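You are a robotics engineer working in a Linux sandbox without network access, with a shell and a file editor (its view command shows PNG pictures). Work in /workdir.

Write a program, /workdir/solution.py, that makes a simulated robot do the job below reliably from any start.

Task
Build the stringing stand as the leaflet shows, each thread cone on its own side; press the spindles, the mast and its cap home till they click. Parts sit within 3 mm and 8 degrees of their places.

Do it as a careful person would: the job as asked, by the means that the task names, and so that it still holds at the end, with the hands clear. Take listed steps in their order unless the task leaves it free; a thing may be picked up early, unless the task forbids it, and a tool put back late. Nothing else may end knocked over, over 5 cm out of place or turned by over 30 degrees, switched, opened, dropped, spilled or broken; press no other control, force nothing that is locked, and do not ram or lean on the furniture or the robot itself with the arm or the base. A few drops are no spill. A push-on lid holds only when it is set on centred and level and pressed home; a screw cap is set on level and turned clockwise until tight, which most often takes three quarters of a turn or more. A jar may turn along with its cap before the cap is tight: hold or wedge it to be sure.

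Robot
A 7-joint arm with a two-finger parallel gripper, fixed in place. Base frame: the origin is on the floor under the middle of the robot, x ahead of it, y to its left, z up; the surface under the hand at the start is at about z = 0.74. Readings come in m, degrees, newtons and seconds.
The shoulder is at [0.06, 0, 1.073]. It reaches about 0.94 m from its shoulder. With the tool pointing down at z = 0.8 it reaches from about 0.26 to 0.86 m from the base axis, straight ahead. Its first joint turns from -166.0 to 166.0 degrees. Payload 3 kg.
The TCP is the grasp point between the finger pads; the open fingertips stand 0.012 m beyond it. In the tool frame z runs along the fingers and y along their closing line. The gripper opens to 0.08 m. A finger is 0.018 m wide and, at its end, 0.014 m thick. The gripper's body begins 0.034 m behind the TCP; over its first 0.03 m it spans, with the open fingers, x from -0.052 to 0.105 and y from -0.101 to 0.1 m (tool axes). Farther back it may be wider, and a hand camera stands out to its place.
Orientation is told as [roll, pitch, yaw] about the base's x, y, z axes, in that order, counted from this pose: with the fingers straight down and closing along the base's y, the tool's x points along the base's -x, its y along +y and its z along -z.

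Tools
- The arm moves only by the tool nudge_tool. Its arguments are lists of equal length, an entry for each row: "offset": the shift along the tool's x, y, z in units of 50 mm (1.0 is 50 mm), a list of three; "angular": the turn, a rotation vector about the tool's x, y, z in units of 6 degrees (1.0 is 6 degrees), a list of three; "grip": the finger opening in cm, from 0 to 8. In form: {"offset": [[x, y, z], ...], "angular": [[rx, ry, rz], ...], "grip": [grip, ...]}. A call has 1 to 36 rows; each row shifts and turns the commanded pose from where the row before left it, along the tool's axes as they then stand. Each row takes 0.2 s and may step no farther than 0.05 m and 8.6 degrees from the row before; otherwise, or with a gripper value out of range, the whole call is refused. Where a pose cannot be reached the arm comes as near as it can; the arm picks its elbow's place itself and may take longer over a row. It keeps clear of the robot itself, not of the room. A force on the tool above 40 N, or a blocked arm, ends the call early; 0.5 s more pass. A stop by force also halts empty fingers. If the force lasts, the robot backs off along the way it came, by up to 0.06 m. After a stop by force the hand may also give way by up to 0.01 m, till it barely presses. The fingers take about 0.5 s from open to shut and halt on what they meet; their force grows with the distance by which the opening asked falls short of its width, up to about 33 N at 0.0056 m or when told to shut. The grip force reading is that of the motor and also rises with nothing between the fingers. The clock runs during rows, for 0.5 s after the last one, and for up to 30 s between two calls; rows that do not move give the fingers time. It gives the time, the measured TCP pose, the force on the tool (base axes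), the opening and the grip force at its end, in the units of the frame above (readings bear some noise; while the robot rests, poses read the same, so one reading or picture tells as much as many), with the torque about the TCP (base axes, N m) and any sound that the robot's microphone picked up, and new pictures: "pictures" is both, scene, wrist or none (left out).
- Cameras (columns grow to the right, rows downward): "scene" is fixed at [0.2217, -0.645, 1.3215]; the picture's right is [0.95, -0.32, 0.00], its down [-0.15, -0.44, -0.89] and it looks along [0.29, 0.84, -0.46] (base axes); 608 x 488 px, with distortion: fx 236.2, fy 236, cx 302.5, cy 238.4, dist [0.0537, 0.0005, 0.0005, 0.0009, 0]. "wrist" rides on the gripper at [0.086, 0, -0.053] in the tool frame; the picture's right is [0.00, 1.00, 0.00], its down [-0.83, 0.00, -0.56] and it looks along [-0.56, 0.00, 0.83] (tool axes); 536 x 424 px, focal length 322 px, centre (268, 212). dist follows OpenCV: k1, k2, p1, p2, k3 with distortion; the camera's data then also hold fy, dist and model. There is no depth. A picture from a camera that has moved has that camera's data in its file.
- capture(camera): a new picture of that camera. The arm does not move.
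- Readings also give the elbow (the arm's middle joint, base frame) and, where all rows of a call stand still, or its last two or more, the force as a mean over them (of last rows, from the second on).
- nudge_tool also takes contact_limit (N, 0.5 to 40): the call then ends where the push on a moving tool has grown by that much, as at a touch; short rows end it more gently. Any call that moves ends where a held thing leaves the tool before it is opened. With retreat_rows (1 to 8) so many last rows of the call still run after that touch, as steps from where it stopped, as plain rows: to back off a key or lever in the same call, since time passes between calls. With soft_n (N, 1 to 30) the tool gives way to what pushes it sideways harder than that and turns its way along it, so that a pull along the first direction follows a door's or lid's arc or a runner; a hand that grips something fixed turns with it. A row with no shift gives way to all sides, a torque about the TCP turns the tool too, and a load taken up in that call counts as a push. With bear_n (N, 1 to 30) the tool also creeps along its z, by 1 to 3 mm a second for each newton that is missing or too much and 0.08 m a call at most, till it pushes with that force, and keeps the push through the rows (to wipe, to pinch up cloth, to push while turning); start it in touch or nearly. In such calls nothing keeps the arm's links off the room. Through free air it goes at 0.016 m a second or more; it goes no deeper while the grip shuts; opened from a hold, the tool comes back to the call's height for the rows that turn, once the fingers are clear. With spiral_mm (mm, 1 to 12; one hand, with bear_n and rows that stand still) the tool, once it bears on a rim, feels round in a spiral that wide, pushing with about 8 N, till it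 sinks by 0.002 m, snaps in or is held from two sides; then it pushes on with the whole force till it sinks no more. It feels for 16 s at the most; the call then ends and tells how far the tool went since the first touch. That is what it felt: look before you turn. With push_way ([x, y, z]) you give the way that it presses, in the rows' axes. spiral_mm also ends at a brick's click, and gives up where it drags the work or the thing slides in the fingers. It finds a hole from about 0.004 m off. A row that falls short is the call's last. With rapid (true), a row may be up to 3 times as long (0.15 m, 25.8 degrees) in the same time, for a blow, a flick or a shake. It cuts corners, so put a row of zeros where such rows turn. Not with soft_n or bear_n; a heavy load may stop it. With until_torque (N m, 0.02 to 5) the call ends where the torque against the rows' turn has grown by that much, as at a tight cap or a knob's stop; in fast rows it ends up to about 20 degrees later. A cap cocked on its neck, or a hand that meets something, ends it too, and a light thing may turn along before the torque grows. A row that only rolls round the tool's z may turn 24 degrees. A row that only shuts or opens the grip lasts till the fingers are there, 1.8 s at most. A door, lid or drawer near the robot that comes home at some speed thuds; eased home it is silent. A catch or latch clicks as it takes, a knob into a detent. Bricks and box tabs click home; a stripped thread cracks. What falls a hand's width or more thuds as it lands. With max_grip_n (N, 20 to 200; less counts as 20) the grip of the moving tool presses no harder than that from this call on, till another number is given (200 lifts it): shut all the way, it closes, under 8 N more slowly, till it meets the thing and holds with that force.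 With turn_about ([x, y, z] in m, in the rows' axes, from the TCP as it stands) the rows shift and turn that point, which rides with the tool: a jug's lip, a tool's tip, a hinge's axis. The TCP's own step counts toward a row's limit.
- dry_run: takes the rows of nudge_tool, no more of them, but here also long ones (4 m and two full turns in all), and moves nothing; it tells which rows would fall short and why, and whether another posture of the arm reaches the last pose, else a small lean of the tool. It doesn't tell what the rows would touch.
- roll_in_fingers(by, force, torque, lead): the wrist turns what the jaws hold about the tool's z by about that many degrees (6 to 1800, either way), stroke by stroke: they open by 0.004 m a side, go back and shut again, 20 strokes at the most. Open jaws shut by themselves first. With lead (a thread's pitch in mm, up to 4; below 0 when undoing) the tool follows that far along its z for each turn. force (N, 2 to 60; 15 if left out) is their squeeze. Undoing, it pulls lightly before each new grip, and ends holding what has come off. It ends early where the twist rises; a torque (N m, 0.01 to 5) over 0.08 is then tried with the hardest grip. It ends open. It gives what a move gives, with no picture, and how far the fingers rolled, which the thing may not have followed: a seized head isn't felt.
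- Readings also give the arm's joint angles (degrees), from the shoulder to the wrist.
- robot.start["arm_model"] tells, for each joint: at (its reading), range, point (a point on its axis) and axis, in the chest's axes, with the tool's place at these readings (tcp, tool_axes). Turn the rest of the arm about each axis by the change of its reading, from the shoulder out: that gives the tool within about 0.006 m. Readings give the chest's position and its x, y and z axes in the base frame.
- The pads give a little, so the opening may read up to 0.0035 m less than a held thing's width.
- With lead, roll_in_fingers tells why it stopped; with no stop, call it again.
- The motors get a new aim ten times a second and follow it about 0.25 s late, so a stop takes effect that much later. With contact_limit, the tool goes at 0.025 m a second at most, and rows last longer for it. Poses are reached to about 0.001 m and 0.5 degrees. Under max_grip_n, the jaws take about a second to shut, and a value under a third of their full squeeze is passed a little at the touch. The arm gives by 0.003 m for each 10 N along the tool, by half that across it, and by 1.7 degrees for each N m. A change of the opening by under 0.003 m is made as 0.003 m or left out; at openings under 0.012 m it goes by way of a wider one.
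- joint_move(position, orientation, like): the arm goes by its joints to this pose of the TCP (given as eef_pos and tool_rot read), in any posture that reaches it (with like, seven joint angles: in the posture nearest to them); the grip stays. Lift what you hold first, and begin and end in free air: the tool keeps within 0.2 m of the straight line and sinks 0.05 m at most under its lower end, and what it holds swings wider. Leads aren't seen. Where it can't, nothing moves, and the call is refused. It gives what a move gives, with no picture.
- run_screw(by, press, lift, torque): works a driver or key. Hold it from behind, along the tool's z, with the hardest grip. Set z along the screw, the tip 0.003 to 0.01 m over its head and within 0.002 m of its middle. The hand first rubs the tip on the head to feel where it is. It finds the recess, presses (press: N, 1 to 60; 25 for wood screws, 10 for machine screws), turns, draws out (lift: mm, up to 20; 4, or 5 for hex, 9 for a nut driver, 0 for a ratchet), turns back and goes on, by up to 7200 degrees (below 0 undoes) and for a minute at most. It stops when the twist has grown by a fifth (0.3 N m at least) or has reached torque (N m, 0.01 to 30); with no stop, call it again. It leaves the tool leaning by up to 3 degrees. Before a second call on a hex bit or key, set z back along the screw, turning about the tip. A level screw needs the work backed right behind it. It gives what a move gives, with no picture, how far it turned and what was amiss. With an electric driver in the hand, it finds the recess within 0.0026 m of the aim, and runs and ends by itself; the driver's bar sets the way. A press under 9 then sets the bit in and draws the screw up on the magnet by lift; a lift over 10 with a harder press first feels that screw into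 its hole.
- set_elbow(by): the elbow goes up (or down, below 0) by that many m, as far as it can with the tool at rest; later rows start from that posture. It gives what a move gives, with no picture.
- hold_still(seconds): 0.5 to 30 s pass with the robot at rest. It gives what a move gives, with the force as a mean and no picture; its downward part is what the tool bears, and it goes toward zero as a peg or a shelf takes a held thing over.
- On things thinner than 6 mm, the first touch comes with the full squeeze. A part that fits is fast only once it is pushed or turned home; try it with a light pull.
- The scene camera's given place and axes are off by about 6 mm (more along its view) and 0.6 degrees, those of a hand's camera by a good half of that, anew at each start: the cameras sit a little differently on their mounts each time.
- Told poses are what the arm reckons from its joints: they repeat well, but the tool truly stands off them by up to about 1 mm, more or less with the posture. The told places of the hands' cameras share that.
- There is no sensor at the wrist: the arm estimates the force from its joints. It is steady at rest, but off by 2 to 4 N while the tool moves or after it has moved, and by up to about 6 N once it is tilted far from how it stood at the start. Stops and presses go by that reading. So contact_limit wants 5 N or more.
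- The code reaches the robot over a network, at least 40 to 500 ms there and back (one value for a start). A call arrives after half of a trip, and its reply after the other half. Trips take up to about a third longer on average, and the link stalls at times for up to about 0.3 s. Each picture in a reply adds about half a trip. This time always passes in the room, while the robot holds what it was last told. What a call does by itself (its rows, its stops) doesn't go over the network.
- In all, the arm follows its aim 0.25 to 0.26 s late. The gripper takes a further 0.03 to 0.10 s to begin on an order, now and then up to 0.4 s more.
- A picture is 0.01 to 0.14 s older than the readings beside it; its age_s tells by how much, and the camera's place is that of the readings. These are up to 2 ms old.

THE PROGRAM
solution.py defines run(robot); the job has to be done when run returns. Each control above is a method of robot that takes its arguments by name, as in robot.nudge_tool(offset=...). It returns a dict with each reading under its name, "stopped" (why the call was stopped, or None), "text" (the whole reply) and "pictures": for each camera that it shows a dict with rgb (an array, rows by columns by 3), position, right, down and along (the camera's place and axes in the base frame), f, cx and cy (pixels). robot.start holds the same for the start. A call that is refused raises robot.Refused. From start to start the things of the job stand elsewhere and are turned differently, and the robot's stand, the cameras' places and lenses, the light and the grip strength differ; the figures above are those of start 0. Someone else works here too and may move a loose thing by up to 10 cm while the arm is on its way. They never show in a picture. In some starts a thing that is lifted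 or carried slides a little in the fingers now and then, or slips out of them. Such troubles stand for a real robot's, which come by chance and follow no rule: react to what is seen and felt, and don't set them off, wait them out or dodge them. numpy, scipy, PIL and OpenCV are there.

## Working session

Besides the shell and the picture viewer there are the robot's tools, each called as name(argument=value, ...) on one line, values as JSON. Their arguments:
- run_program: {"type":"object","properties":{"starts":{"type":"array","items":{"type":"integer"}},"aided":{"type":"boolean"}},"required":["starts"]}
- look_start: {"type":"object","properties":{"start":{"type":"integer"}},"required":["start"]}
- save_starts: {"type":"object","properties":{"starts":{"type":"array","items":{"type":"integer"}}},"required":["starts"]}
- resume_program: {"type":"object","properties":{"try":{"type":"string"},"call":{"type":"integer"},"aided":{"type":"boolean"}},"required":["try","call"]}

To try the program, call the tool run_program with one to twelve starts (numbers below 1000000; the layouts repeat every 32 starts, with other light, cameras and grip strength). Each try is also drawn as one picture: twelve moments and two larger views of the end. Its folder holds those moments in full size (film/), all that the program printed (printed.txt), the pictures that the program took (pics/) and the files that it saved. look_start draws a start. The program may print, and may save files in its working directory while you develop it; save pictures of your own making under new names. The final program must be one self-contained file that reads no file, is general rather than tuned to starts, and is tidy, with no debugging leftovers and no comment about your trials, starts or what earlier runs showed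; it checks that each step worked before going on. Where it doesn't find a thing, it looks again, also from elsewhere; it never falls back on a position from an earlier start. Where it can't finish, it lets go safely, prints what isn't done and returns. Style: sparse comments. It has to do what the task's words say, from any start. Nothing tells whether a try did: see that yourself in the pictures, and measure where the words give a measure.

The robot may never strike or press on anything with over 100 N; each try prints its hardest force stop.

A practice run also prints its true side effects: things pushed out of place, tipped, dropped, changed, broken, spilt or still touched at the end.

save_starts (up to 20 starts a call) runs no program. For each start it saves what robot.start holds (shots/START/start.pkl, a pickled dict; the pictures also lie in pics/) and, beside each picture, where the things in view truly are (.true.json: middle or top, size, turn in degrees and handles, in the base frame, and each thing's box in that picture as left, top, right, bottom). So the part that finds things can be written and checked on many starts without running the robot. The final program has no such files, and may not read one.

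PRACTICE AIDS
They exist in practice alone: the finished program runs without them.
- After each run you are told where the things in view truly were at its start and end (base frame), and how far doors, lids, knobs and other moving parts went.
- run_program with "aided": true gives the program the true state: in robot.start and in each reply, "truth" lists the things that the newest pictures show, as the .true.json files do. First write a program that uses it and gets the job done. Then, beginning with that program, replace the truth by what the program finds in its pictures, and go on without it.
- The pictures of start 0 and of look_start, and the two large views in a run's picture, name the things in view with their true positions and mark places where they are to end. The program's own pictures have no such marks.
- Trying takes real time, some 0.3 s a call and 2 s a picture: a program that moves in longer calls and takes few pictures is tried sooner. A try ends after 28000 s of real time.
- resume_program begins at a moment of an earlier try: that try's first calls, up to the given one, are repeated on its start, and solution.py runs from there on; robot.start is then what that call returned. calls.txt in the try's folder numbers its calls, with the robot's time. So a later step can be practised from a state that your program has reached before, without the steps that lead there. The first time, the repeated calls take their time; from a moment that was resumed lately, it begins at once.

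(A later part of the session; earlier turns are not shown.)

```bash
cd /workdir && wc -l src/*.py && cat src/00_head.py src/10_shapes.py src/40_arm.py
```

```text
  167 src/00_head.py
  101 src/10_shapes.py
  177 src/20_fit.py
  166 src/30_find.py
  257 src/40_arm.py
  224 src/50_bench.py
  232 src/60_plan.py
  467 src/70_job.py
 1791 total
"""Builds the stringing stand: spindles, seats, cones, mast, guide arm, cap and bead cup."""
from collections import namedtuple
from functools import cached_property
from itertools import chain, groupby, product

import cv2
import numpy as np
from scipy.spatial import ConvexHull
from scipy.spatial.transform import Rotation

TABLE = 0.74
SHOULDER = np.array([0.06, 0.0, 1.073])
UP = np.array([0.0, 0.0, 1.0])


class Trouble(Exception):
    """A step went wrong and has to be taken up again."""


class Slipped(Trouble):
    """The fingers have lost their hold."""


class Awry(Trouble):
    """A part has to be put down and taken anew."""


class Lost(Trouble):
    """A thing is nowhere to be seen."""


# ---------------------------------------------------------------- geometry

def frame(p=(0, 0, 0), R=None):
    T = np.eye(4)
    T[:3, 3] = p
    if R is not None:
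        T[:3, :3] = R
    return T


def turn(axis, degrees):
    return Rotation.from_rotvec(np.radians(degrees) * np.eye(3)["xyz".index(axis)]).as_matrix()


def about(point, rotvec):
    """A turn about a point, by a rotation vector in degrees."""
    return frame(point, Rotation.from_rotvec(rotvec, degrees=True).as_matrix()) @ frame(-point)


def standing(x, y, yaw=0.0, z=TABLE):
    return frame((x, y, z), turn("z", yaw))


def apply(T, points):
    return np.asarray(points) @ T[:3, :3].T + T[:3, 3]


def inverse(T):
    return frame(-T[:3, :3].T @ T[:3, 3], T[:3, :3].T)


def yaw_of(T):
    return azimuth(T[:3, 0])


def tilt_of(T):
    return np.degrees(np.arccos(np.clip(T[2, 2], -1, 1)))


def wrap(degrees, period=360.0):
    return (degrees + period / 2) % period - period / 2


def bearing(p):
    return azimuth(p[..., :2] - SHOULDER[:2])


def radius(p):
    return np.hypot(p[..., 0] - SHOULDER[0], p[..., 1])


def unit(v):
    return v / (np.linalg.norm(v, axis=-1, keepdims=True) + 1e-12)


def heading(degrees, slope=0.0):
    return polar(np.cos(slope), degrees, np.sin(slope)) - SHOULDER * [1, 1, 0]


def azimuth(v):
    return np.degrees(np.arctan2(v[..., 1], v[..., 0]))


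def polar(r, degrees, z):
    a = np.radians(degrees)
    return np.stack(np.broadcast_arrays(SHOULDER[0] + r * np.cos(a), r * np.sin(a), z), -1)


def apart(a, b):
    return float(np.hypot(a[0] - b[0], a[1] - b[1]))


def circle(r, z, x=0.0, y=0.0, n=32):
    a = np.arange(n) * 2 * np.pi / n
    return np.stack([x + r * np.cos(a), y + r * np.sin(a), np.full(n, z)], 1)


def rectangle(x0, x1, y0, y1, z):
    return np.array([[x0, y0, z], [x1, y0, z], [x1, y1, z], [x0, y1, z]], float)


def lattice(xs, ys, zs):
    return np.stack(np.meshgrid(xs, ys, zs, indexing="ij"), -1).reshape(-1, 3).astype(float)


class Solid:
    """A convex piece of a thing."""

    def __init__(self, points):
        self.points = points
        self.planes = np.unique(ConvexHull(points).equations.round(7), axis=0)
        self.middle = (points.min(0) + points.max(0)) / 2
        self.half = points.max(0) - self.middle

    def distance(self, points):
        """About how far the points are from this wedge, box or turned piece."""
        if len(self.points) < 8:
            return (points @ self.planes[:, :3].T + self.planes[:, 3]).max(1)
        d = np.abs(points - self.middle)
        if len(self.points) > 8:
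            d[:, 0], d[:, 1] = np.hypot(d[:, 0], d[:, 1]), -1
        d -= self.half
        return np.linalg.norm(np.maximum(d, 0), axis=1) + np.minimum(d.max(1), 0)

    def hides(self, eye, points):
        """Which lines of sight from eye to the points pass through this piece."""
        normals, offsets = self.planes[:, :3], self.planes[:, 3] + 0.0003
        start = normals @ eye + offsets
        rate = (points - eye) @ normals.T
        cross = -start / np.where(np.abs(rate) < 1e-12, 1e-12, rate)
        enter = np.where(rate <= -1e-12, cross, 0).max(1)
        leave = np.where(rate > -1e-12, cross, 1).min(1)
        return enter < leave


def box(x0, x1, y0, y1, z0, z1):
    return Solid(np.vstack([rectangle(x0, x1, y0, y1, z0), rectangle(x0, x1, y0, y1, z1)]))


def post(half, z0, z1):
    return box(-half, half, -half, half, z0, z1)


def lathe(*profile):
    return Solid(np.vstack([circle(r, z) for r, z in profile]))


class Shape:
    """Convex pieces, closed lines that show on its faces (at z = 0 from below), and points that show its colour."""

    def __init__(self, solids, marks=(), core=None):
        self.solids, self.marks, self.core = solids, marks, core
        self.points = np.vstack([s.points for s in solids] or marks)
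        self.low, self.high = self.points.min(0), self.points.max(0)
        self.middle = (self.low + self.high) / 2
        self.size = np.linalg.norm(self.points - self.middle, axis=1).max()


# ---------------------------------------------------------------- the things, each with its foot at the origin

DECK, SOCKET_X, SOCKET_Y, RING_Y = 0.026, 0.07, 0.02, -0.035


def on_leaflet(points):
    """From across and up the leaning page to the leaflet's frame."""
    return points @ turn("x", 63.5).T


SHAPES = {
    "leaflet": Shape([Solid(np.array([[x, y, z] for x in (-0.21, 0.21)
                                      for y, z in ((0.001, 0.002), (0.132, 0.265), (0.193, 0.002))]))],
                     [on_leaflet(rectangle(0.041, 0.162, 0.0155, 0.084, 0.0005))],
                     on_leaflet(lattice([-0.19, -0.16, -0.04, -0.015, 0.015, 0.03, 0.175, 0.195], [0.02, 0.07], 0))),
    "base": Shape([box(-0.115, 0.115, -0.065, 0.065, 0.001, 0.0068), box(-0.115, 0.115, 0, 0.065, 0.001, DECK),
                   box(-0.115, -0.0363, -0.0198, 0.001, 0.001, DECK), box(0.0363, 0.115, -0.0198, 0.001, 0.001, DECK),
                   Solid(np.vstack([circle(0.0272, z, 0, RING_Y) for z in (0.0068, 0.0153)]))],
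                  [np.array([[side * x, y, DECK] for side in (-1, 1)
                             for x, y in [(0.115, 0.065), (0.115, -0.0198), (0.0363, -0.0198), (0.0363, 0)][::side]]),
                   rectangle(-0.0053, 0.0053, SOCKET_Y - 0.0053, SOCKET_Y + 0.0053, DECK)]
                  + [circle(0.0048, DECK, side * SOCKET_X, SOCKET_Y, 16) for side in (-1, 1)]
                  + [circle(r, 0.0153, 0, RING_Y) for r in (0.0272, 0.0236)],
                  lattice([-0.1, -0.045, 0.045, 0.1], [-0.05, 0, 0.05], 0.005)),
    "block": Shape([box(-0.085, 0.085, -0.035, 0.035, 0, 0.028)], [rectangle(-0.085, 0.085, -0.035, 0.035, 0.028)],
                   lattice([-0.072, -0.028, 0.028, 0.072], [-0.022, 0, 0.022], 0.024)),
    "spindle": Shape([lathe((0.003, 0), (0.0044, 0.002), (0.0044, 0.0153)),
                      lathe((0.0066, 0.0153), (0.0066, 0.093), (0.003, 0.1013))], [circle(0.003, 0.1013, n=12)],
                     lattice(0, 0, np.linspace(0.025, 0.09, 6))),
    "mast": Shape([post(0.0046, 0, 0.017), post(0.0073, 0.017, 0.1778), post(0.005, 0.1778, 0.1878),
                   lathe((0.0036, 0.1878), (0.0036, 0.197), (0.0027, 0.199))],
                  [rectangle(-0.0073, 0.0073, -0.0073, 0.0073, 0.1778), rectangle(-0.005, 0.005, -0.005, 0.005, 0.1878)],
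                  lattice(0, 0, np.linspace(0.025, 0.17, 8))),
    "seat": Shape([lathe((0.0279, 0), (0.0281, 0.01)), lathe((0.0177, 0.01), (0.0097, 0.0216))],
                  [circle(0.0281, 0.01), circle(0.0072, 0.0216, n=16), circle(0.0072, 0, n=16)], circle(0.02, 0.008, n=10)),
    "arm": Shape([box(-0.085, 0.085, -0.011, 0.011, 0, 0.012)],
                 [rectangle(-0.0054, 0.0054, -0.0054, 0.0054, 0.012)]
                 + [circle(r, 0.0123, side * SOCKET_X, n=16) for side in (-1, 1) for r in (0.0063, 0.0029)],
                 lattice([-0.055, -0.035, -0.015, 0.015, 0.035, 0.055], [-0.003, 0.003], 0.01)),
    "cap": Shape([lathe((0.012, 0), (0.012, 0.0155), (0.0092, 0.0186))],
                 [circle(0.0092, 0.0186), circle(0.0037, 0, n=12)], lattice([-0.004, 0.004], [-0.004, 0.004], [0.006, 0.013])),
    "cup": Shape([lathe((0.022, 0), (0.022, 0.0108)), lathe((0.0209, 0.006), (0.0259, 0.0157), (0.0261, 0.0261))],
                 [circle(0.0261, 0.0261), circle(0.0246, 0.0272), circle(0.0229, 0.0261), circle(0.022, 0)],
                 circle(0.017, 0.016, n=10)),
}
WALL = Shape([box(0, 1.1, -0.05, 0.05, 0, 1)], core=np.zeros((1, 3)))
SHAPES["lime"] = SHAPES["violet"] = Shape(
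    [lathe((0.0296, 0), (0.0313, 0.0043), (0.023, 0.0146)), lathe((0.0228, 0.0126), (0.0232, 0.0981), (0.0148, 0.11)),
     lathe((0.0148, 0.108), (0.0131, 0.1172))], [circle(0.0131, 0.1172)],
    np.vstack([circle(0.0195, z, n=6) for z in (0.04, 0.07, 0.095)]))

# Log colour against the table's (red less green, blue less green, brightness) and how far it may stray.
PAINT = {
    "leaflet": ((-0.09, 0.2, 0.15), (0.1, 0.1, 0.6)),
    "base": ((-0.52, 0.3, -0.45), (0.2, 0.2, 0.7)),
    "lime": ((-0.62, -1.4, -1.0), (0.3, 0.5, 0.9)),
    "violet": ((0.5, 1.35, -0.9), (0.3, 0.45, 0.9)),
    "arm": ((0.68, 0.62, -0.05), (0.28, 0.25, 0.7)),
    "block": ((0.17, -0.17, -0.2), (0.09, 0.14, 0.6)),
    "seat": ((-0.13, 0.27, -1.1), (0.13, 0.14, 0.5)),
    "cap": ((-0.13, 0.26, -0.95), (0.13, 0.14, 0.5)),
    "cup": ((-0.08, 0.16, 0.15), (0.09, 0.1, 0.5)),
    "spindle": ((-0.06, 0.13, 0.05), (0.12, 0.14, 0.6)),
    "mast": ((-0.08, 0.2, -0.1), (0.2, 0.3, 1.0)),
}
PERIOD = {"leaflet": 360, "base": 360, "block": 180, "arm": 180, "mast": 90}

# The tilts at which a part can come to rest.
TILTS = {"spindle": (0, 90), "mast": (0, 90), "lime": (0, 95), "violet": (0, 95), "seat": (0, 90, 180), "arm": (0,),
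         "cap": (0, 90, 180), "cup": (0, 76, 180)}


def resting(kind, tilt, axis="y"):
    """A part's pose on a level top, tilted that far, with its middle over the origin."""
    shape, R = SHAPES[kind], turn(axis, tilt)
    return frame(-(R @ shape.middle) * [1, 1, 0] - UP * (shape.points @ R[2]).min(), R)


RESTS = {kind: [resting(kind, tilt) for tilt in tilts] for kind, tilts in TILTS.items()}
RESTS["arm"].append(resting("arm", 90, "x"))


def finger(side):
    """A finger's pieces, in the tool's axes from the face of its pad."""
    pad = [(0, 0.0094), (0.014, 0.0094), (0, -0.0061), (0.0078, -0.0061), (0.0135, -0.0061)]
    stem = [(0.0082, -0.0061), (0.0145, -0.0061), (0.017, -0.024), (0.026, -0.024), (0.017, -0.04), (0.028, -0.04)]
    return Shape([Solid(np.array([[x, side * y, z] for x in (-0.0076, front) for y, z in piece]))
                  for front, piece in ((0.0088, pad), (0.0096, stem))])


def pad_borders(side):
    """The lines that bound a finger's black pad, in the tool's axes turned over."""
    lines = [[(8.8, 1.5, 9.4), (8.8, 8.4, 9.4)], [(8.9, 9.35, 7.8), (9.1, 9.35, -4.8)],
             [(7.9, 7.95, -6.2), (-5.9, 7.95, -6.2)], [(-7.65, 7, -6.25), (-7.65, 1.9, -6.25)]]
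    return Shape([], list(np.array(lines) * [-0.001, 0.001 * side, -0.001]))


FINGERS = {side: finger(side) for side in (-1, 1)}
PAD_BORDERS = {side: pad_borders(side) for side in (-1, 1)}


# ---------------------------------------------------------------- reach and clearance

HAND_DOWN = np.diag([-1.0, 1.0, -1.0])
CAMERA = np.array([0.086, 0.0, -0.053])
CAMERA_ALONG = np.array([-0.562, 0.0, 0.827])


def orientation(yaw, pitch, roll=0.0):
    """The tool's axes. With pitch above zero the hand leans away from its camera."""
    angles = np.stack(np.broadcast_arrays(roll, pitch, yaw), -1)
    matrices = Rotation.from_euler("xyz", angles.reshape(-1, 3), degrees=True).as_matrix()
    return matrices.reshape(angles.shape[:-1] + (3, 3)) @ HAND_DOWN


def posture(poses):
    """For poses (x, y, z, yaw, pitch): how easily the arm reaches them (out of reach below 0, at ease
    from 1), and balls (x, y, z, radius) that cover its wrist and forearm."""
    upper, fore = 0.3266, 0.3928
    p, R = poses[:, :3], orientation(poses[:, 3], poses[:, 4])
    z = R[:, :, 2]
    corner = p - 0.207 * z
    left = heading(bearing(p) + 90)
    ahead = np.cross(z, left)
    in_plane = np.abs((z * left).sum(1)) < 0.02
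    out = unit(ahead)
    for _ in range(8):
        wrist = corner - 0.088 * out
        span = np.linalg.norm(wrist - SHOULDER, axis=1)
        bend = np.arccos(np.clip((span ** 2 + fore ** 2 - upper ** 2) / (2 * span * fore), -1, 1))
        slope = np.arctan2(wrist[:, 2] - SHOULDER[2], radius(wrist)) - bend - np.radians(12.1)
        # The elbow yields a little, so the wrist swings as if the forearm were flatter.
        flatter = heading(bearing(wrist), slope + np.radians(8))
        out = unit(np.where(in_plane[:, None], ahead, flatter - (flatter * z).sum(1, keepdims=True) * z))
    forearm, side = heading(bearing(wrist), slope), np.cross(out, z)
    flex = np.degrees(np.arctan2((flatter * out).sum(1), (flatter * z).sum(1)))
    swing = np.degrees(np.arccos(np.clip((out * unit(ahead)).sum(1), -1, 1)))
    nominal = poses[:, 3] - bearing(p)
    twist = nominal + wrap(np.degrees(np.arctan2(-(R[:, :, 0] * side).sum(1), -(R[:, :, 0] * out).sum(1))) - nominal)
    ease = np.min([(0.7165 - span) / 0.03, (span - 0.21) / 0.07, (flex + 16) / 50, (90 - swing) / 40,
                   (twist + 110) / 25, (202 - twist) / 20], 0)
    centres = np.stack([corner, wrist, wrist + 0.06 * side, wrist - 0.06 * side, wrist - 0.1 * forearm, wrist - 0.2 * forearm], 1)
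    radii = np.broadcast_to([0.052, 0.055, 0.055, 0.055, 0.06, 0.06], centres.shape[:2])
    return ease, np.concatenate([centres, radii[..., None]], 2)


def hand_balls(opening):
    balls = [(x, y, -0.044, 0.010) for x in (-0.011, 0.011) for y in np.linspace(-0.093, 0.093, 15)]
    balls += [(0, y, -0.066, 0.027) for y in np.linspace(-0.077, 0.077, 9)]
    balls += [(0, y, -0.096, 0.032) for y in np.linspace(-0.072, 0.072, 7)]
    balls += [(0, 0, z, 0.046) for z in (-0.115, -0.14, -0.17)] + [(0, -0.06, -0.13, 0.032)]
    balls += [(-0.042, y, z, 0.012) for y in (-0.014, 0, 0.014) for z in (-0.052, -0.068, -0.084)]
    balls += [(0.089, y, -0.06, 0.02) for y in (-0.008, 0.008)] + [(0.04, 0, -0.09, 0.013), (0.06, 0, -0.078, 0.013)]
    for side in (-1, 1):
        y = opening / 2
        balls += [(x, side * (y + 0.0075), z, 0.0065) for x in (-0.003, 0.003) for z in (0.0055, -0.004)]
        balls += [(0, side * (y + 0.014), z, 0.012) for z in (-0.015, -0.028)]
    return np.array(balls, float)


def thing_balls(shape, T):
    """Balls that cover a thing at pose T."""
    balls = []
    for solid in shape.solids:
        size = max(solid.half.min(), min(np.median(solid.half), 0.012))
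        spans = np.maximum(solid.half - size, 0)
        centres = solid.middle + lattice(*[np.linspace(-span, span, int(np.ceil(1.5 * span / size - 0.2)) + 1) for span in spans])
        balls += [[*centre, 1.15 * size] for centre in apply(T, centres)]
    return np.array(balls)


def room_around(shape, T, obstacles):
    """The least distance from a thing at pose T to the obstacles."""
    def one_way(a, A, b, B):
        points = apply(inverse(B) @ A, np.vstack([a.points, a.core]))
        return min(solid.distance(points).min() for solid in b.solids)

    return min(min(one_way(shape, T, *other), one_way(*other, shape, T)) for other in obstacles)


def clearance(poses, balls, obstacles, links=None):
    """For each pose, the gap from the balls (tool frame) to each obstacle, and each ball's height."""
    centres = np.einsum("nij,bj->nbi", orientation(poses[:, 3], poses[:, 4]), balls[:, :3]) + poses[:, None, :3]
    radii = np.broadcast_to(balls[:, 3], centres.shape[:2])
    heights = centres[..., 2] - radii - TABLE
    if links is not None:
        centres, radii = np.concatenate([centres, links[..., :3]], 1), np.concatenate([radii, links[..., 3]], 1)
    gaps = np.full((len(poses), len(obstacles) + 1), 0.06)
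    for i, (shape, T) in enumerate(obstacles):
        near = ((centres - apply(T, shape.middle)) ** 2).sum(-1) < (radii + shape.size + 0.06) ** 2
        if near.any():
            local = apply(inverse(T), centres[near])
            gap = np.full(radii.shape, 0.06)
            gap[near] = np.min([s.distance(local) for s in shape.solids], 0) - radii[near]
            gaps[:, i] = gap.min(1)
    return gaps, heights


def between(a, b, step):
    """Poses from a (left out) to b, on an arc round the robot."""
    turn_step = min(350 * step, 7)
    count = int(np.ceil(max(np.linalg.norm(b[:3] - a[:3]) / step * 1.1, np.abs(b[3:] - a[3:]).sum() / turn_step, 1)))
    s = np.arange(1, count + 1)[:, None] / count
    poses = a + s * (b - a)
    s = s[:, 0]
    poses[:, :3] = polar(radius(a) + s * (radius(b) - radius(a)), bearing(a) + s * (bearing(b) - bearing(a)), poses[:, 2])
    return poses


def raised(pose, by):
    return pose + np.array([0, 0, by, 0, 0])


def carried(pose, change):
    """A pose after a shift and a turn about the vertical."""
    return np.array([*apply(change, pose[:3]), pose[3] + yaw_of(change), pose[4]])


def strain(poses, rise, opening, obstacles):
    """What it costs to come straight down to each pose from that far above it; inf where it can't be done."""
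    balls = hand_balls(opening)
    levels = np.linspace(0, rise, int(rise / 0.02) + 2)
    stack = np.vstack([raised(poses, level) for level in levels])
    ease, links = posture(stack)
    gaps, heights = clearance(stack, balls, obstacles, links)
    gaps[:, -1] = heights[:, balls[:, 2] < -0.03].min(1)
    ease, gaps = ease.reshape(len(levels), -1).min(0), gaps.reshape(len(levels), len(poses), -1).min(0)
    cost = 6 * np.exp(-ease.clip(0) / 0.3) + 12 * np.exp(-gaps.clip(0) / 0.006).sum(1)
    return np.where((ease > 0) & (gaps.min(1) > 0.0015), cost, np.inf)


def margins(points, balls, obstacles):
    """The least ease and the least gap on the way through these poses."""
    poses = np.vstack([between(a, b, 0.015) for a, b in zip(points, points[1:])])
    ease, links = posture(poses)
    return ease.min(), clearance(poses, balls, obstacles, links)[0].min()


def plan_route(start, goal, balls, obstacles, least_height):
    """Waypoints up, across and down; the way across is drawn in or out where the reach asks for it."""
    def at(pose, r, z):
        return np.array([*polar(r, bearing(pose), z), *pose[3:]])

    def wanted(*poses):
        ease, gap = np.min([margins([pose, pose], balls, obstacles) for pose in poses], 0)
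        return min(ease - 0.05, 0.5), min(gap - 0.001, 0.025)

    def fault(points, ease_wanted, gap_wanted):
        ease, gap = margins(points, balls, obstacles)
        return 2 * max(ease_wanted - ease, 0) + max(gap_wanted - gap, 0) / max(gap_wanted, 0.003)

    def exits(pose, z):
        """Ways from a pose to that height, with their faults: straight up, aslant, or first the way the hand leans."""
        own, z, aims = radius(pose), max(z, pose[2]), wanted(pose)
        aside = pose + np.array([*unit(-orientation(*pose[3:])[:2, 2]) * 0.03, 0.02, 0, 0])
        ways = []
        for r in [own] + [r for r in (0.8, 0.72, 0.64, 0.56, 0.48) if abs(r - own) > 0.03]:
            tries = [[at(pose, own, level), at(pose, r, z)] for level in (z, (z + pose[2]) / 2, pose[2])]
            tries.append([aside, at(aside, r + radius(aside) - own, z)])
            ways.append(min(((fault([pose, *way], *aims) + 0.015 * i, abs(r - own), way) for i, way in enumerate(tries)),
                            key=lambda way: way[0]))
        return ways

    ends = np.array([start, goal])
    lowest = max(ends[:, 2].min(), (ends[:, 2] + least_height - clearance(ends, balls, [])[1].min(1)).max())
    ease, gap = wanted(start, goal)
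    best = (0.8, None)
    for z in lowest + np.arange(0, 0.3, 0.04):
        downs = exits(goal, z)
        pairs = [(up[0] + down[0], up[1] + down[1], up[2], down[2]) for up in exits(start, z) for down in downs]
        for wrong, _, up, down in sorted(pairs, key=lambda pair: 2.5 * pair[0] + pair[1]):
            if wrong < best[0]:
                wrong += fault([up[1], down[1]], ease, np.clip(gap + 0.01, 0.015, 0.025))
            if wrong < best[0]:
                best = (wrong, [*up, *down[::-1], goal])
            if wrong < 0.1:
                return best[1]
    if best[1] is None:
        raise Trouble("no clear way for the arm")
    return best[1]


# ---------------------------------------------------------------- the arm

class Arm:
    def __init__(self, robot):
        self.robot = robot
        self.state = robot.start
        self.grip = 0.08
        self.least_opening = 0.0
        self.sounds = ""

    @property
    def position(self):
        return np.array(self.state["eef_pos"], float)

    @property
    def tool(self):
        roll, pitch, yaw = self.state["tool_rot"]
        return frame(self.position, orientation(yaw, pitch, roll))

    frame = tool

    @property
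    def pose(self):
        _, pitch, yaw = self.state["tool_rot"]
        joints = self.state["joint angles"]
        rough = bearing(self.position) - joints[6] - joints[4] * np.cos(np.radians(joints[5]))
        return np.array([*self.position, rough + wrap(yaw - rough), pitch])

    @property
    def opening(self):
        return self.state["gripper_width"]

    @property
    def force(self):
        return np.array(self.state["ft_force"], float)

    def take(self, reply):
        self.state = reply
        self.sounds += " ".join(line for line in reply["text"].splitlines() if line.startswith("heard"))
        if self.opening < self.least_opening:
            self.least_opening = 0.0
            raise Slipped("it slipped in the fingers")
        return reply["stopped"] is None and "out of reach" not in reply["text"]

    def follow(self, poses, **options):
        """Runs through the poses, from where the tool is measured to be. False if it stopped early."""
        for first in range(0, len(poses), 36):
            chunk = poses[first:first + 36]
            places = np.vstack([self.position, chunk[:, :3]])
            axes = np.concatenate([self.tool[None, :3, :3], orientation(chunk[:, 3], chunk[:, 4])])
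            shifts = np.einsum("nji,nj->ni", axes[:-1], np.diff(places, axis=0))
            turns = Rotation.from_matrix(axes[:-1].transpose(0, 2, 1) @ axes[1:]).as_rotvec(degrees=True)
            shifts *= np.minimum(1, 0.0495 / (np.linalg.norm(shifts, axis=1, keepdims=True) + 1e-12))
            turns *= np.minimum(1, 8.5 / (np.linalg.norm(turns, axis=1, keepdims=True) + 1e-12))
            if not self.take(self.robot.nudge_tool(offset=(shifts / 0.05).tolist(), angular=(turns / 6).tolist(),
                                                   grip=[self.grip * 100] * len(chunk), **options)):
                return False
        return True

    def move(self, *waypoints, step=0.04, **options):
        points = [self.pose, *waypoints]
        legs = [between(a, b, step) for a, b in zip(points, points[1:]) if np.abs(a - b).max() > 1e-6]
        return self.follow(np.vstack(legs), **options) if legs else True

    def shift(self, by, rows=1, **options):
        """Shifts the commanded pose, whatever load the tool is under."""
        rows = max(rows, int(np.linalg.norm(by) / 0.04) + 1)
        row = (self.tool[:3, :3].T @ by / rows / 0.05).tolist()
        return self.take(self.robot.nudge_tool(offset=[row] * rows, angular=[[0.0] * 3] * rows,
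                                               grip=[self.grip * 100] * rows, **options))

        self.grip = float(np.clip(opening, 0, 0.08))
        self.shift(np.zeros(3), rows=2)
```

```bash
cd /workdir && cat src/70_job.py
```

```text
# ---------------------------------------------------------------- the job

CRUISE = 0.135
ATTEMPTS = 8
BY_FEEL = {"step": 0.005, "contact_limit": 8}
# Offsets along and across the camera's line of sight at which a part is tried in turn.
PECKS = 0.0012 * np.array([(0, 0), (0, 0), (1, 0), (-1, 0), (0, 1), (0, -1), (2, 0), (-2, 0),
                           (1, 1), (-1, -1), (1, -1), (-1, 1), (3, 0), (-3, 0)])


def overlook(r, degrees, z=1.15, pitch=15, yaw=0):
    return np.array([*polar(r, degrees, z), degrees + yaw, pitch])


def lookouts(point):
    """Poses from which the camera sees a spot, from three sides."""
    r = np.clip(radius(point), 0.48, 0.68)
    return [overlook(r - 0.06, bearing(point), 1.13)] + [overlook(r, bearing(point), 1.1, 15, yaw) for yaw in (80, -60)]


def close_ups(point, obstacles):
    """Poses as close over a spot as the things leave room for, from up to three sides."""
    poses = []
    for yaw in (0, 80, -60, 160):
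        stack = np.array([overlook(min(radius(point), 0.76), bearing(point), point[2] + up, 15, yaw) for up in (0.13, 0.19, 0.25)])
        poses += list(stack[strain(stack, 0.04, 0.08, obstacles) < 6][:1])
    return poses[:3]


def sweep(middle):
    """Poses from which the camera sees the table; the first three cover most of it."""
    return [overlook(0.48, middle + by) for by in (-27, 27, 0)] + [
        overlook(r, middle + by, 1.12, pitch)
        for r, by, pitch in ((0.42, 0, 25), (0.42, 30, 25), (0.42, -25, 25), (0.66, -20, 10), (0.66, 20, 10), (0.5, 45, 15))]


class Job:
    def __init__(self, robot):
        self.arm = Arm(robot)
        self.bench = Bench(self.arm)
        self.mounted = {}
        self.faults = {step.name: "not begun" for step in STEPS}
        self.taken_from = None

    @property
    def held(self):
        return next(iter(self.bench.on(self.arm)), None)

    @property
    def base(self):
        return self.bench.of("base")[0]

    # ---- moving and looking

    def travel(self, goal):
        """Goes briskly through free air, and by feel where it is tight or the hand comes down on something."""
        arm, part = self.arm, self.held
        balls, obstacles = hand_balls(max(arm.opening, arm.grip)), self.bench.others(part)
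        if part:
            balls = np.vstack([balls, thing_balls(part.shape, part.place)])
        route = [arm.pose, *plan_route(arm.pose, goal, balls, obstacles, CRUISE)]
        low = goal[2] < 1.04 and apart(route[-2], goal) < 0.04
        if low:
            route.insert(-1, goal + (route[-2] - goal) * 0.05 / max(np.linalg.norm(route[-2][:3] - goal[:3]), 0.05))
        legs = [(margins([a, b], balls, obstacles)[1] < 0.008 or low and b is goal, b) for a, b in zip(route, route[1:])]
        for by_feel, group in groupby(legs, key=lambda leg: leg[0]):
            if not arm.move(*[pose for _, pose in group], **(BY_FEEL if by_feel else {})):
                raise Trouble("the arm was stopped on its way")

    def views_from(self, poses):
        """Yields a picture from each of the poses that the arm can get to."""
        for pose in poses:
            try:
                self.travel(pose)
            except Slipped:
                raise
            except Trouble:
                continue
            yield self.bench.look()

    def survey(self):
        """Finds the base, gauges the camera on it, and finds the other things."""
        bench, here = self.bench, bearing(self.arm.position)
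        scouting = [overlook(0.5, here)] + [overlook(0.5, here, pitch=5, yaw=yaw) for yaw in (65, -65)]
        scouting += [overlook(r, here + by) for r, by in ((0.44, 0), (0.46, 25), (0.46, -25), (0.64, 0))]
        for glimpse in self.views_from(2 * scouting):
            bench.things, bench.table = [], table_colour([glimpse])
            base = bench.locate([glimpse], "base", [])
            if base is None:
                continue
            poses = sweep(bearing(base[:3, 3]))
            views = list(self.views_from(poses[:3]))
            bench.table = table_colour([glimpse, *views])
            base = bench.locate(views, "base", [])
            if base is None:
                continue
            r = np.clip(radius(base[:3, 3]), 0.5, 0.66)
            close = self.views_from(overlook(r + out, bearing(base[:3, 3]), 1.05, pitch, yaw)
                                    for out, pitch, yaw in ((-0.02, 20, 0), (0, 20, 85), (0.04, 12, 165)))
            if not bench.calibrate([views[-1], *close], base):
                continue
            for view in views:
                view.remount(bench.mount)
            bench.take_stock(views)
            further = self.views_from(poses[3:] + poses[:3])
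            while bench.missing() and (view := next(further, None)):
                bench.take_stock([view])
            if bench.missing():
                raise Trouble("not in sight: " + ", ".join(bench.missing()))
            return bench.fence()
        raise Trouble("the base is not in sight")

    def glance(self, view, but):
        """Brings the places of the other loose things up to date."""
        for thing in self.bench.on(None):
            if thing is not but and not thing.fell and self.bench.check(view, thing) is False:
                self.bench.find_again(view, thing, nearby=True)

    def review(self, thing):
        """Looks at a loose thing and its neighbours; if it is gone, looks round about and then all over the table."""
        bench = self.bench
        poses = [] if thing.fell else lookouts(thing.middle) + sweep(bench.ahead)
        for count, view in enumerate(self.views_from(poses)):
            self.glance(view, thing)
            there = bench.check(view, thing)
            if bench.find_again(view, thing, nearby=there or count == 0) or there:
                return
        if thing.kind not in RESTS or not self.retrace(thing):
            raise Lost(f"the {thing.kind} is not to be seen")

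    def retrace(self, part):
        """Finds a part that may lie any way up and on other things: first where it was last, then all over the table."""
        bench, last = self.bench, part.pose
        spots = polar(*lattice((0.45, 0.72), bench.ahead + np.array([-33, -11, 11, 33]), TABLE).T)
        guesses = [last] + [self.base.pose @ step.place for step in STEPS if step.kind == part.kind]
        part.fell, self.arm.grip = True, 0.08
        for spot in [part.middle, *sorted(spots, key=lambda spot: apart(spot, part.middle))]:
            far = list(self.views_from(lookouts(spot)))
            for view in far[:1]:
                self.glance(view, part)
            if bench.find_fallen(far, part, bench.sightings(far, part, spot, 0.18) + guesses):
                near = list(self.views_from(close_ups(part.middle, bench.others())))
                if bench.tell_ends(near, far, part):
                    return True
                part.place = last
        return False

    # ---- taking and putting down

    def take_hold(self, part, grasp):
        arm, bench, before = self.arm, self.bench, part.pose
        part.missed = part.fell
        rise, opening = rise_over(part.shape, before, grasp), held_by(tool_at(grasp), part.kind, before)[1]
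        gap = margins([raised(grasp, rise), grasp], hand_balls(opening), bench.others(part))[1]
        arm.grip = min(opening + np.clip(2 * gap - SPARE, 0, 0.01), 0.08)
        self.travel(raised(grasp, rise))
        support, T = bench.fit_near(bench.look(), part)
        if support < (0.18 if part.fell else 0.25):
            raise Trouble("it is not where it was")
        grasp = carried(grasp, T @ inverse(before))
        arm.move(raised(grasp, rise - 0.012), raised(grasp, 0.002), step=0.005, contact_limit=6)
        if arm.position[2] > grasp[2] + 0.005:
            raise Trouble("the fingers met something")
        arm.shift(grasp[:3] - arm.position)
        # A thin part that lies flat is taken as low as the fingertips get.
        if part.kind not in WANTED and tilt_of(T) > 45 and not arm.shift(-UP * 0.005, rows=5, contact_limit=5):
            arm.shift(UP * 0.001)
        arm.set_grip(0)
        if abs(arm.opening - GRIPS[part.kind].width) > 0.003:
            raise Trouble("the grip missed")
        self.taken_from = T
        part.gripped = part.place = held_by(arm.tool, part.kind, T)[0]
        part.carrier, part.fell, part.missed, arm.least_opening = arm, False, False, arm.opening - 0.004

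    def pick(self, part, grasp):
        """Takes a part and lifts it clear, also off a spindle that it has fallen onto."""
        self.take_hold(part, grasp)
        tops = [apply(host.pose, host.shape.high)[2] for host in self.bench.on(self.base) if apart(host.middle, part.middle) < 0.01]
        lift = max([0, *(top - part.pose[2, 3] for top in tops)]) + 0.03
        self.arm.shift(UP * lift, rows=round(lift / 0.0075))

    def release(self, part, place, carrier, back=0.0):
        arm = self.arm
        arm.least_opening = 0.0
        arm.set_grip(GRIPS[part.kind].width + SPARE)
        part.place, part.carrier = place, carrier
        aside = arm.pose - [*arm.tool[:3, 2] * back, 0, 0]
        arm.move(aside, raised(aside, rise_over(part.shape, part.pose, aside)), step=0.01)

    def put_down(self, part, planned=None):
        """Sets a held part on the table. Unless it is sure to stand as planned, it counts as fallen."""
        arm, bench, others = self.arm, self.bench, self.bench.others(part)
        bench.fit_held(bench.look(), part)
        for T in chain([] if planned is None else [planned], layings(part, others, self.base, bench.ahead)):
            cost, pose = best_placing(part.kind, part.place, T, 2 * HOVER, others)
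            if cost < np.inf:
                self.travel(raised(pose, HOVER))
                bench.fit_held(bench.look(), part)
                pose = placing(part.place, T, pose[3])
                arm.move(raised(pose, 0.012), raised(pose, -0.004), step=0.002, contact_limit=5)
                if arm.position[2] > pose[2] + 0.01:
                    raise Awry("it met something over the table")
                self.release(part, T, None, back=0.02)
                part.fell = bool(T is not planned or tilt_of(T) > 0 or part.kind not in WANTED)
                return
        raise Trouble("no room to put it down")

    def drag(self, part):
        """Draws a part out of a corner, or over from its edge, with the fingertips on it. False if they can't get there."""
        arm, plan = self.arm, drag_plan(part, self.bench.others(part))
        if plan:
            arm.grip, part.fell, part.missed = 0.0, True, False
            self.travel(raised(plan[0], HOVER))
            arm.move(raised(plan[0], -0.015), step=0.003, contact_limit=5)
            arm.shift(plan[1], rows=10, bear_n=5)
            arm.shift(UP * HOVER, rows=4)
        return bool(plan)

    def relay(self, part):
        """Moves or turns a part so that the hand gets at it well. False if the hand can't take it as things stand."""
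        others = self.bench.others(part)
        options = list(grasp_options(part, others, anywhere=True))
        for T in layings(part, others, self.base, self.bench.ahead) if options else ():
            cost, grasp = best_transfer(part, options, T, 2 * HOVER, others)
            if cost < np.inf:
                self.pick(part, grasp)
                self.put_down(part, T)
                return True
        return False

    def unblock(self, part):
        """Moves away a loose part that keeps the hand from this one. False if that wouldn't help."""
        def within_reach(*gone):
            return any(grasp_options(part, self.bench.others(part, *gone), anywhere=True))

        loose = [other for other in self.bench.on(None) if other.kind in RESTS and other is not part]
        if within_reach() or not within_reach(*loose):
            return False
        loose.sort(key=lambda other: (not within_reach(other), apart(other.middle, part.middle)))
        return any(self.relay(other) for other in loose)

    def slide_base(self, lasting):
        """The base is too heavy for the fingers, so it stays on the table."""
        base = self.base
        self.review(base)
        slide = base_slide(base, self.bench.others(base), lasting)
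        if slide is None:
            return False
        self.take_hold(base, slide[0])
        try:
            # A slight upward pull keeps the hand from pressing the base onto the table.
            self.arm.move(raised(self.arm.pose, 0.003), raised(slide[1], 0.003), step=0.004, contact_limit=28)
        finally:
            self.release(base, standing(*base.pose[:2, 3], yaw_of(base.pose)), None)
        self.review(base)
        return True

    def make_room(self, step):
        """Moves early what has fallen in the growing stand's way, or what the stand would put out of reach."""
        bench, base = self.bench, self.base
        lasting = models(bench.of("leaflet") + bench.of("block")) + bench.walls
        for _ in range(3):
            if bench.on(base) or cup_reaches(base.pose, lasting) or not self.slide_base(lasting):
                break
        for index, later in enumerate(STEPS):
            for part in bench.on(None) if later.name in self.faults and later.kind != step.kind else ():
                stand = lasting + stand_at(base.pose, STEPS[:index])
                if part.kind == later.kind and (part.fell or not any(grasp_options(part, stand))):
                    self.review(part)
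                    if not any(grasp_options(part, stand)) or room_around(part.shape, part.pose, stand) < 0.005:
                        self.relay(part)

    def choose(self, step):
        """The part for a step and the grasp that gets it there, or None for the grasp."""
        target = frame(UP * step.drop) @ self.base.pose @ step.place
        plans = []
        for part in self.bench.of(step.kind):
            if part.carrier is not self.base:
                others = self.bench.others(part)
                options = grasp_options(part, others) if tilt_of(part.pose) < 25 else ()
                cost, grasp = best_transfer(part, options, target, step.entry - step.drop + HOVER, others)
                plans.append((cost, part, grasp))
        return min(plans, key=lambda plan: (not plan[1].fell, plan[0]))[1:]

    def fetch(self, step):
        self.make_room(step)
        for _ in range(5):
            part = self.choose(step)[0]
            self.review(part.carrier or part)
            part, grasp = self.choose(step)
            if part.missed and self.drag(part):
                continue
            if grasp is not None:
                self.pick(part, grasp)
                return part
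            if not (self.relay(part) or self.unblock(part) or self.drag(part)):
                break
        raise Trouble("the hand can't get at it")

    # ---- mounting

    def sight(self, part, step):
        """Measures the part in the fingers and its place on the base in one picture. Gives that place."""
        bench, base = self.bench, self.base
        view = bench.look()
        bench.fit_held(view, part)
        T = bench.fit_base(view)
        if T is None:
            raise Trouble("the base is not where it was")
        base.place = standing(*T[:2, 3], yaw_of(T))
        target = base.pose @ step.place
        for host in bench.on(base):
            if host.kind in ("spindle", "mast") and apart(host.place[:3, 3], step.place[:3, 3]) < 0.01:
                support, found = refine(view, host.kind, T @ host.place, bench.others(host), slack=0.001)
                if support > 0.3:
                    target[:2, 3] = found[:2, 3]
        return target

    def steer(self, part, spot, pace=1.0, **options):
        """Shifts the held part's foot to a spot, by that many metres a row at most."""
        way = spot - part.pose[:3, 3]
        return self.arm.shift(way, rows=int(np.linalg.norm(way) / pace) + 1, **options)

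    def line_up(self, part, step):
        """Brings the held part upright just over its place."""
        arm, rise = self.arm, step.entry - step.drop + HOVER
        target = self.base.pose @ step.place
        for _ in range(2):
            cost, pose = best_placing(part.kind, part.place, frame(UP * step.drop) @ target, rise, self.bench.others(part))
            if cost == np.inf:
                raise Awry("it can't be brought there as it is held")
            self.travel(raised(pose, rise))
            target = self.sight(part, step)
            if abs(placing(part.place, target, 0)[4] - pose[4]) < 4:
                break
        yaw = pose[3] + (wrap(aligned_yaw(part.place, target) - pose[3], PERIOD[part.kind]) if part.kind in PERIOD else 0)
        arm.move(raised(placing(part.place, target, yaw), step.entry + 0.01), step=0.005, contact_limit=6)
        self.steer(part, target[:3, 3] + UP * (step.entry + 0.005))

    def insert(self, part, step):
        last = step.drop + 0.0015 * step.clicks
        for peck in PECKS:
            spot = self.sight(part, step)[:3, 3] + turn("z", self.arm.pose[3])[:, :2] @ peck
            height = part.pose[2, 3] - spot[2]
            for _ in range(3):
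                if apart(part.pose[:3, 3], spot) > 0.0004:
                    height = max(height - 0.001, step.entry + 0.002)
                    self.steer(part, spot + UP * height)
            halfway = max(step.entry - 0.006, last)
            if self.steer(part, spot + UP * halfway, 0.0015, contact_limit=5):
                self.steer(part, spot + UP * last, 0.003, contact_limit=6)
            height = part.pose[2, 3] - spot[2]
            if height < last + min((step.entry - last) / 2, 0.006):
                return
            self.arm.shift(UP * max(step.entry + 0.005 - height, 0.005), rows=3)
        raise Awry("it doesn't go in")

    def press(self):
        """Presses the held part down till it clicks, with a fresh grip if it slides in the fingers."""
        arm, top = self.arm, self.arm.position[2]
        for _ in range(3):
            while "snap" not in arm.sounds and arm.force[2] < 33 and arm.position[2] > top - 0.008:
                if not arm.shift(-UP * 0.002, rows=2):
                    break
            arm.shift(UP * 0.0004 * max(arm.force[2], 0))
            if "snap" in arm.sounds:
                return True
            arm.set_grip(arm.opening + 0.006)
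            arm.move(np.array([*arm.position[:2], top, *arm.pose[3:]]))
            arm.set_grip(0)
        return False

    def shows(self, view, part):
        """Whether a picture shows a mounted part at its place; None if it can't tell."""
        others = self.bench.others(part)
        if len(outline(view, part.shape, part.pose, others)[0]) < 25:
            return None
        support, T = refine(view, part.kind, part.pose, others, slack=0.002)
        return bool(support > 0.2 and apart(T[:3, 3], part.pose[:3, 3]) < 0.005)

    def mount(self, step):
        bench = self.bench
        if self.held:
            self.review(self.base)
        part = self.held or self.fetch(step)
        self.line_up(part, step)
        self.arm.sounds = ""
        self.insert(part, step)
        clicked = not step.clicks or self.press()
        self.release(part, step.place, self.base)
        if not self.shows(bench.look(), part) and not any(self.shows(view, part) for view in self.views_from(lookouts(part.middle))):
            part.place, part.carrier, part.fell = standing(*part.pose[:2, 3]), None, True
            raise Trouble("it is not at its place")
        self.mounted[step.name] = part
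        self.faults.pop(step.name)
        if not clicked:
            self.faults[step.name] = "no click was heard"

    def recover(self, trouble, step):
        """Gets the hand clear after a trouble; a part that is still held well may stay in it."""
        arm, part = self.arm, self.held
        last = part and part.pose
        if not part and arm.grip == 0:
            arm.set_grip(arm.opening + 0.015)
        arm.move(raised(arm.pose, np.clip(TABLE + 0.3 - arm.pose[2], 0.002, 0.05)), step=0.01)
        if part and arm.opening < 0.004:
            near = apart(self.taken_from[:3, 3], last[:3, 3]) < 0.02
            part.place = self.taken_from if near else standing(*apply(last, part.shape.middle)[:2], yaw_of(last))
            part.carrier, part.fell = None, True
        elif part and (isinstance(trouble, (Slipped, Awry)) or part.kind != step.kind):
            self.put_down(part)

    def carry_out(self, step):
        trouble = None
        for _ in range(ATTEMPTS):
            try:
                if trouble:
                    self.recover(trouble, step)
                return self.mount(step)
            except Trouble as new:
                trouble = new
                self.faults[step.name] = str(trouble)
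                if isinstance(trouble, Lost):
                    break
        raise trouble

    def inspect(self):
        """Looks the stand over from several sides till each part that the cones don't cover has been seen."""
        unseen = {name: part for name, part in self.mounted.items() if part.kind not in ("spindle", "seat")}
        r, degrees = np.clip(radius(self.base.middle), 0.52, 0.68), bearing(self.base.middle)
        for view in self.views_from(lookouts(self.base.middle) + [overlook(r, degrees, 1.1, 0, yaw) for yaw in (0, 160)]):
            self.bench.check(view, self.base)
            unseen = {name: part for name, part in unseen.items() if not self.shows(view, part)}
            if not unseen:
                break
        self.faults.update({name: "not seen at its place in the end" for name in unseen})

    def stand_back(self):
        """Puts down whatever is still held and takes the hand up."""
        arm = self.arm
        arm.least_opening = 0.0
        if self.held:
            try:
                self.put_down(self.held)
            except Trouble:
                arm.move(raised(arm.pose, TABLE + 0.015 - arm.pose[2]), step=0.005, contact_limit=6)
                arm.set_grip(arm.opening + 0.015)
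        if arm.pose[2] < 1.05:
            arm.move(raised(arm.pose, 1.05 - arm.pose[2]), step=0.02, contact_limit=10)


def run(robot):
    job = Job(robot)
    try:
        job.survey()
        for step in STEPS:
            job.carry_out(step)
        job.inspect()
    except (Trouble, robot.Refused) as trouble:
        print("Stopped:", trouble)
        job.stand_back()
    for name, fault in job.faults.items():
        print(f"Not done: {name} ({fault})")
    if not job.faults:
        print("The stand is built.")
```

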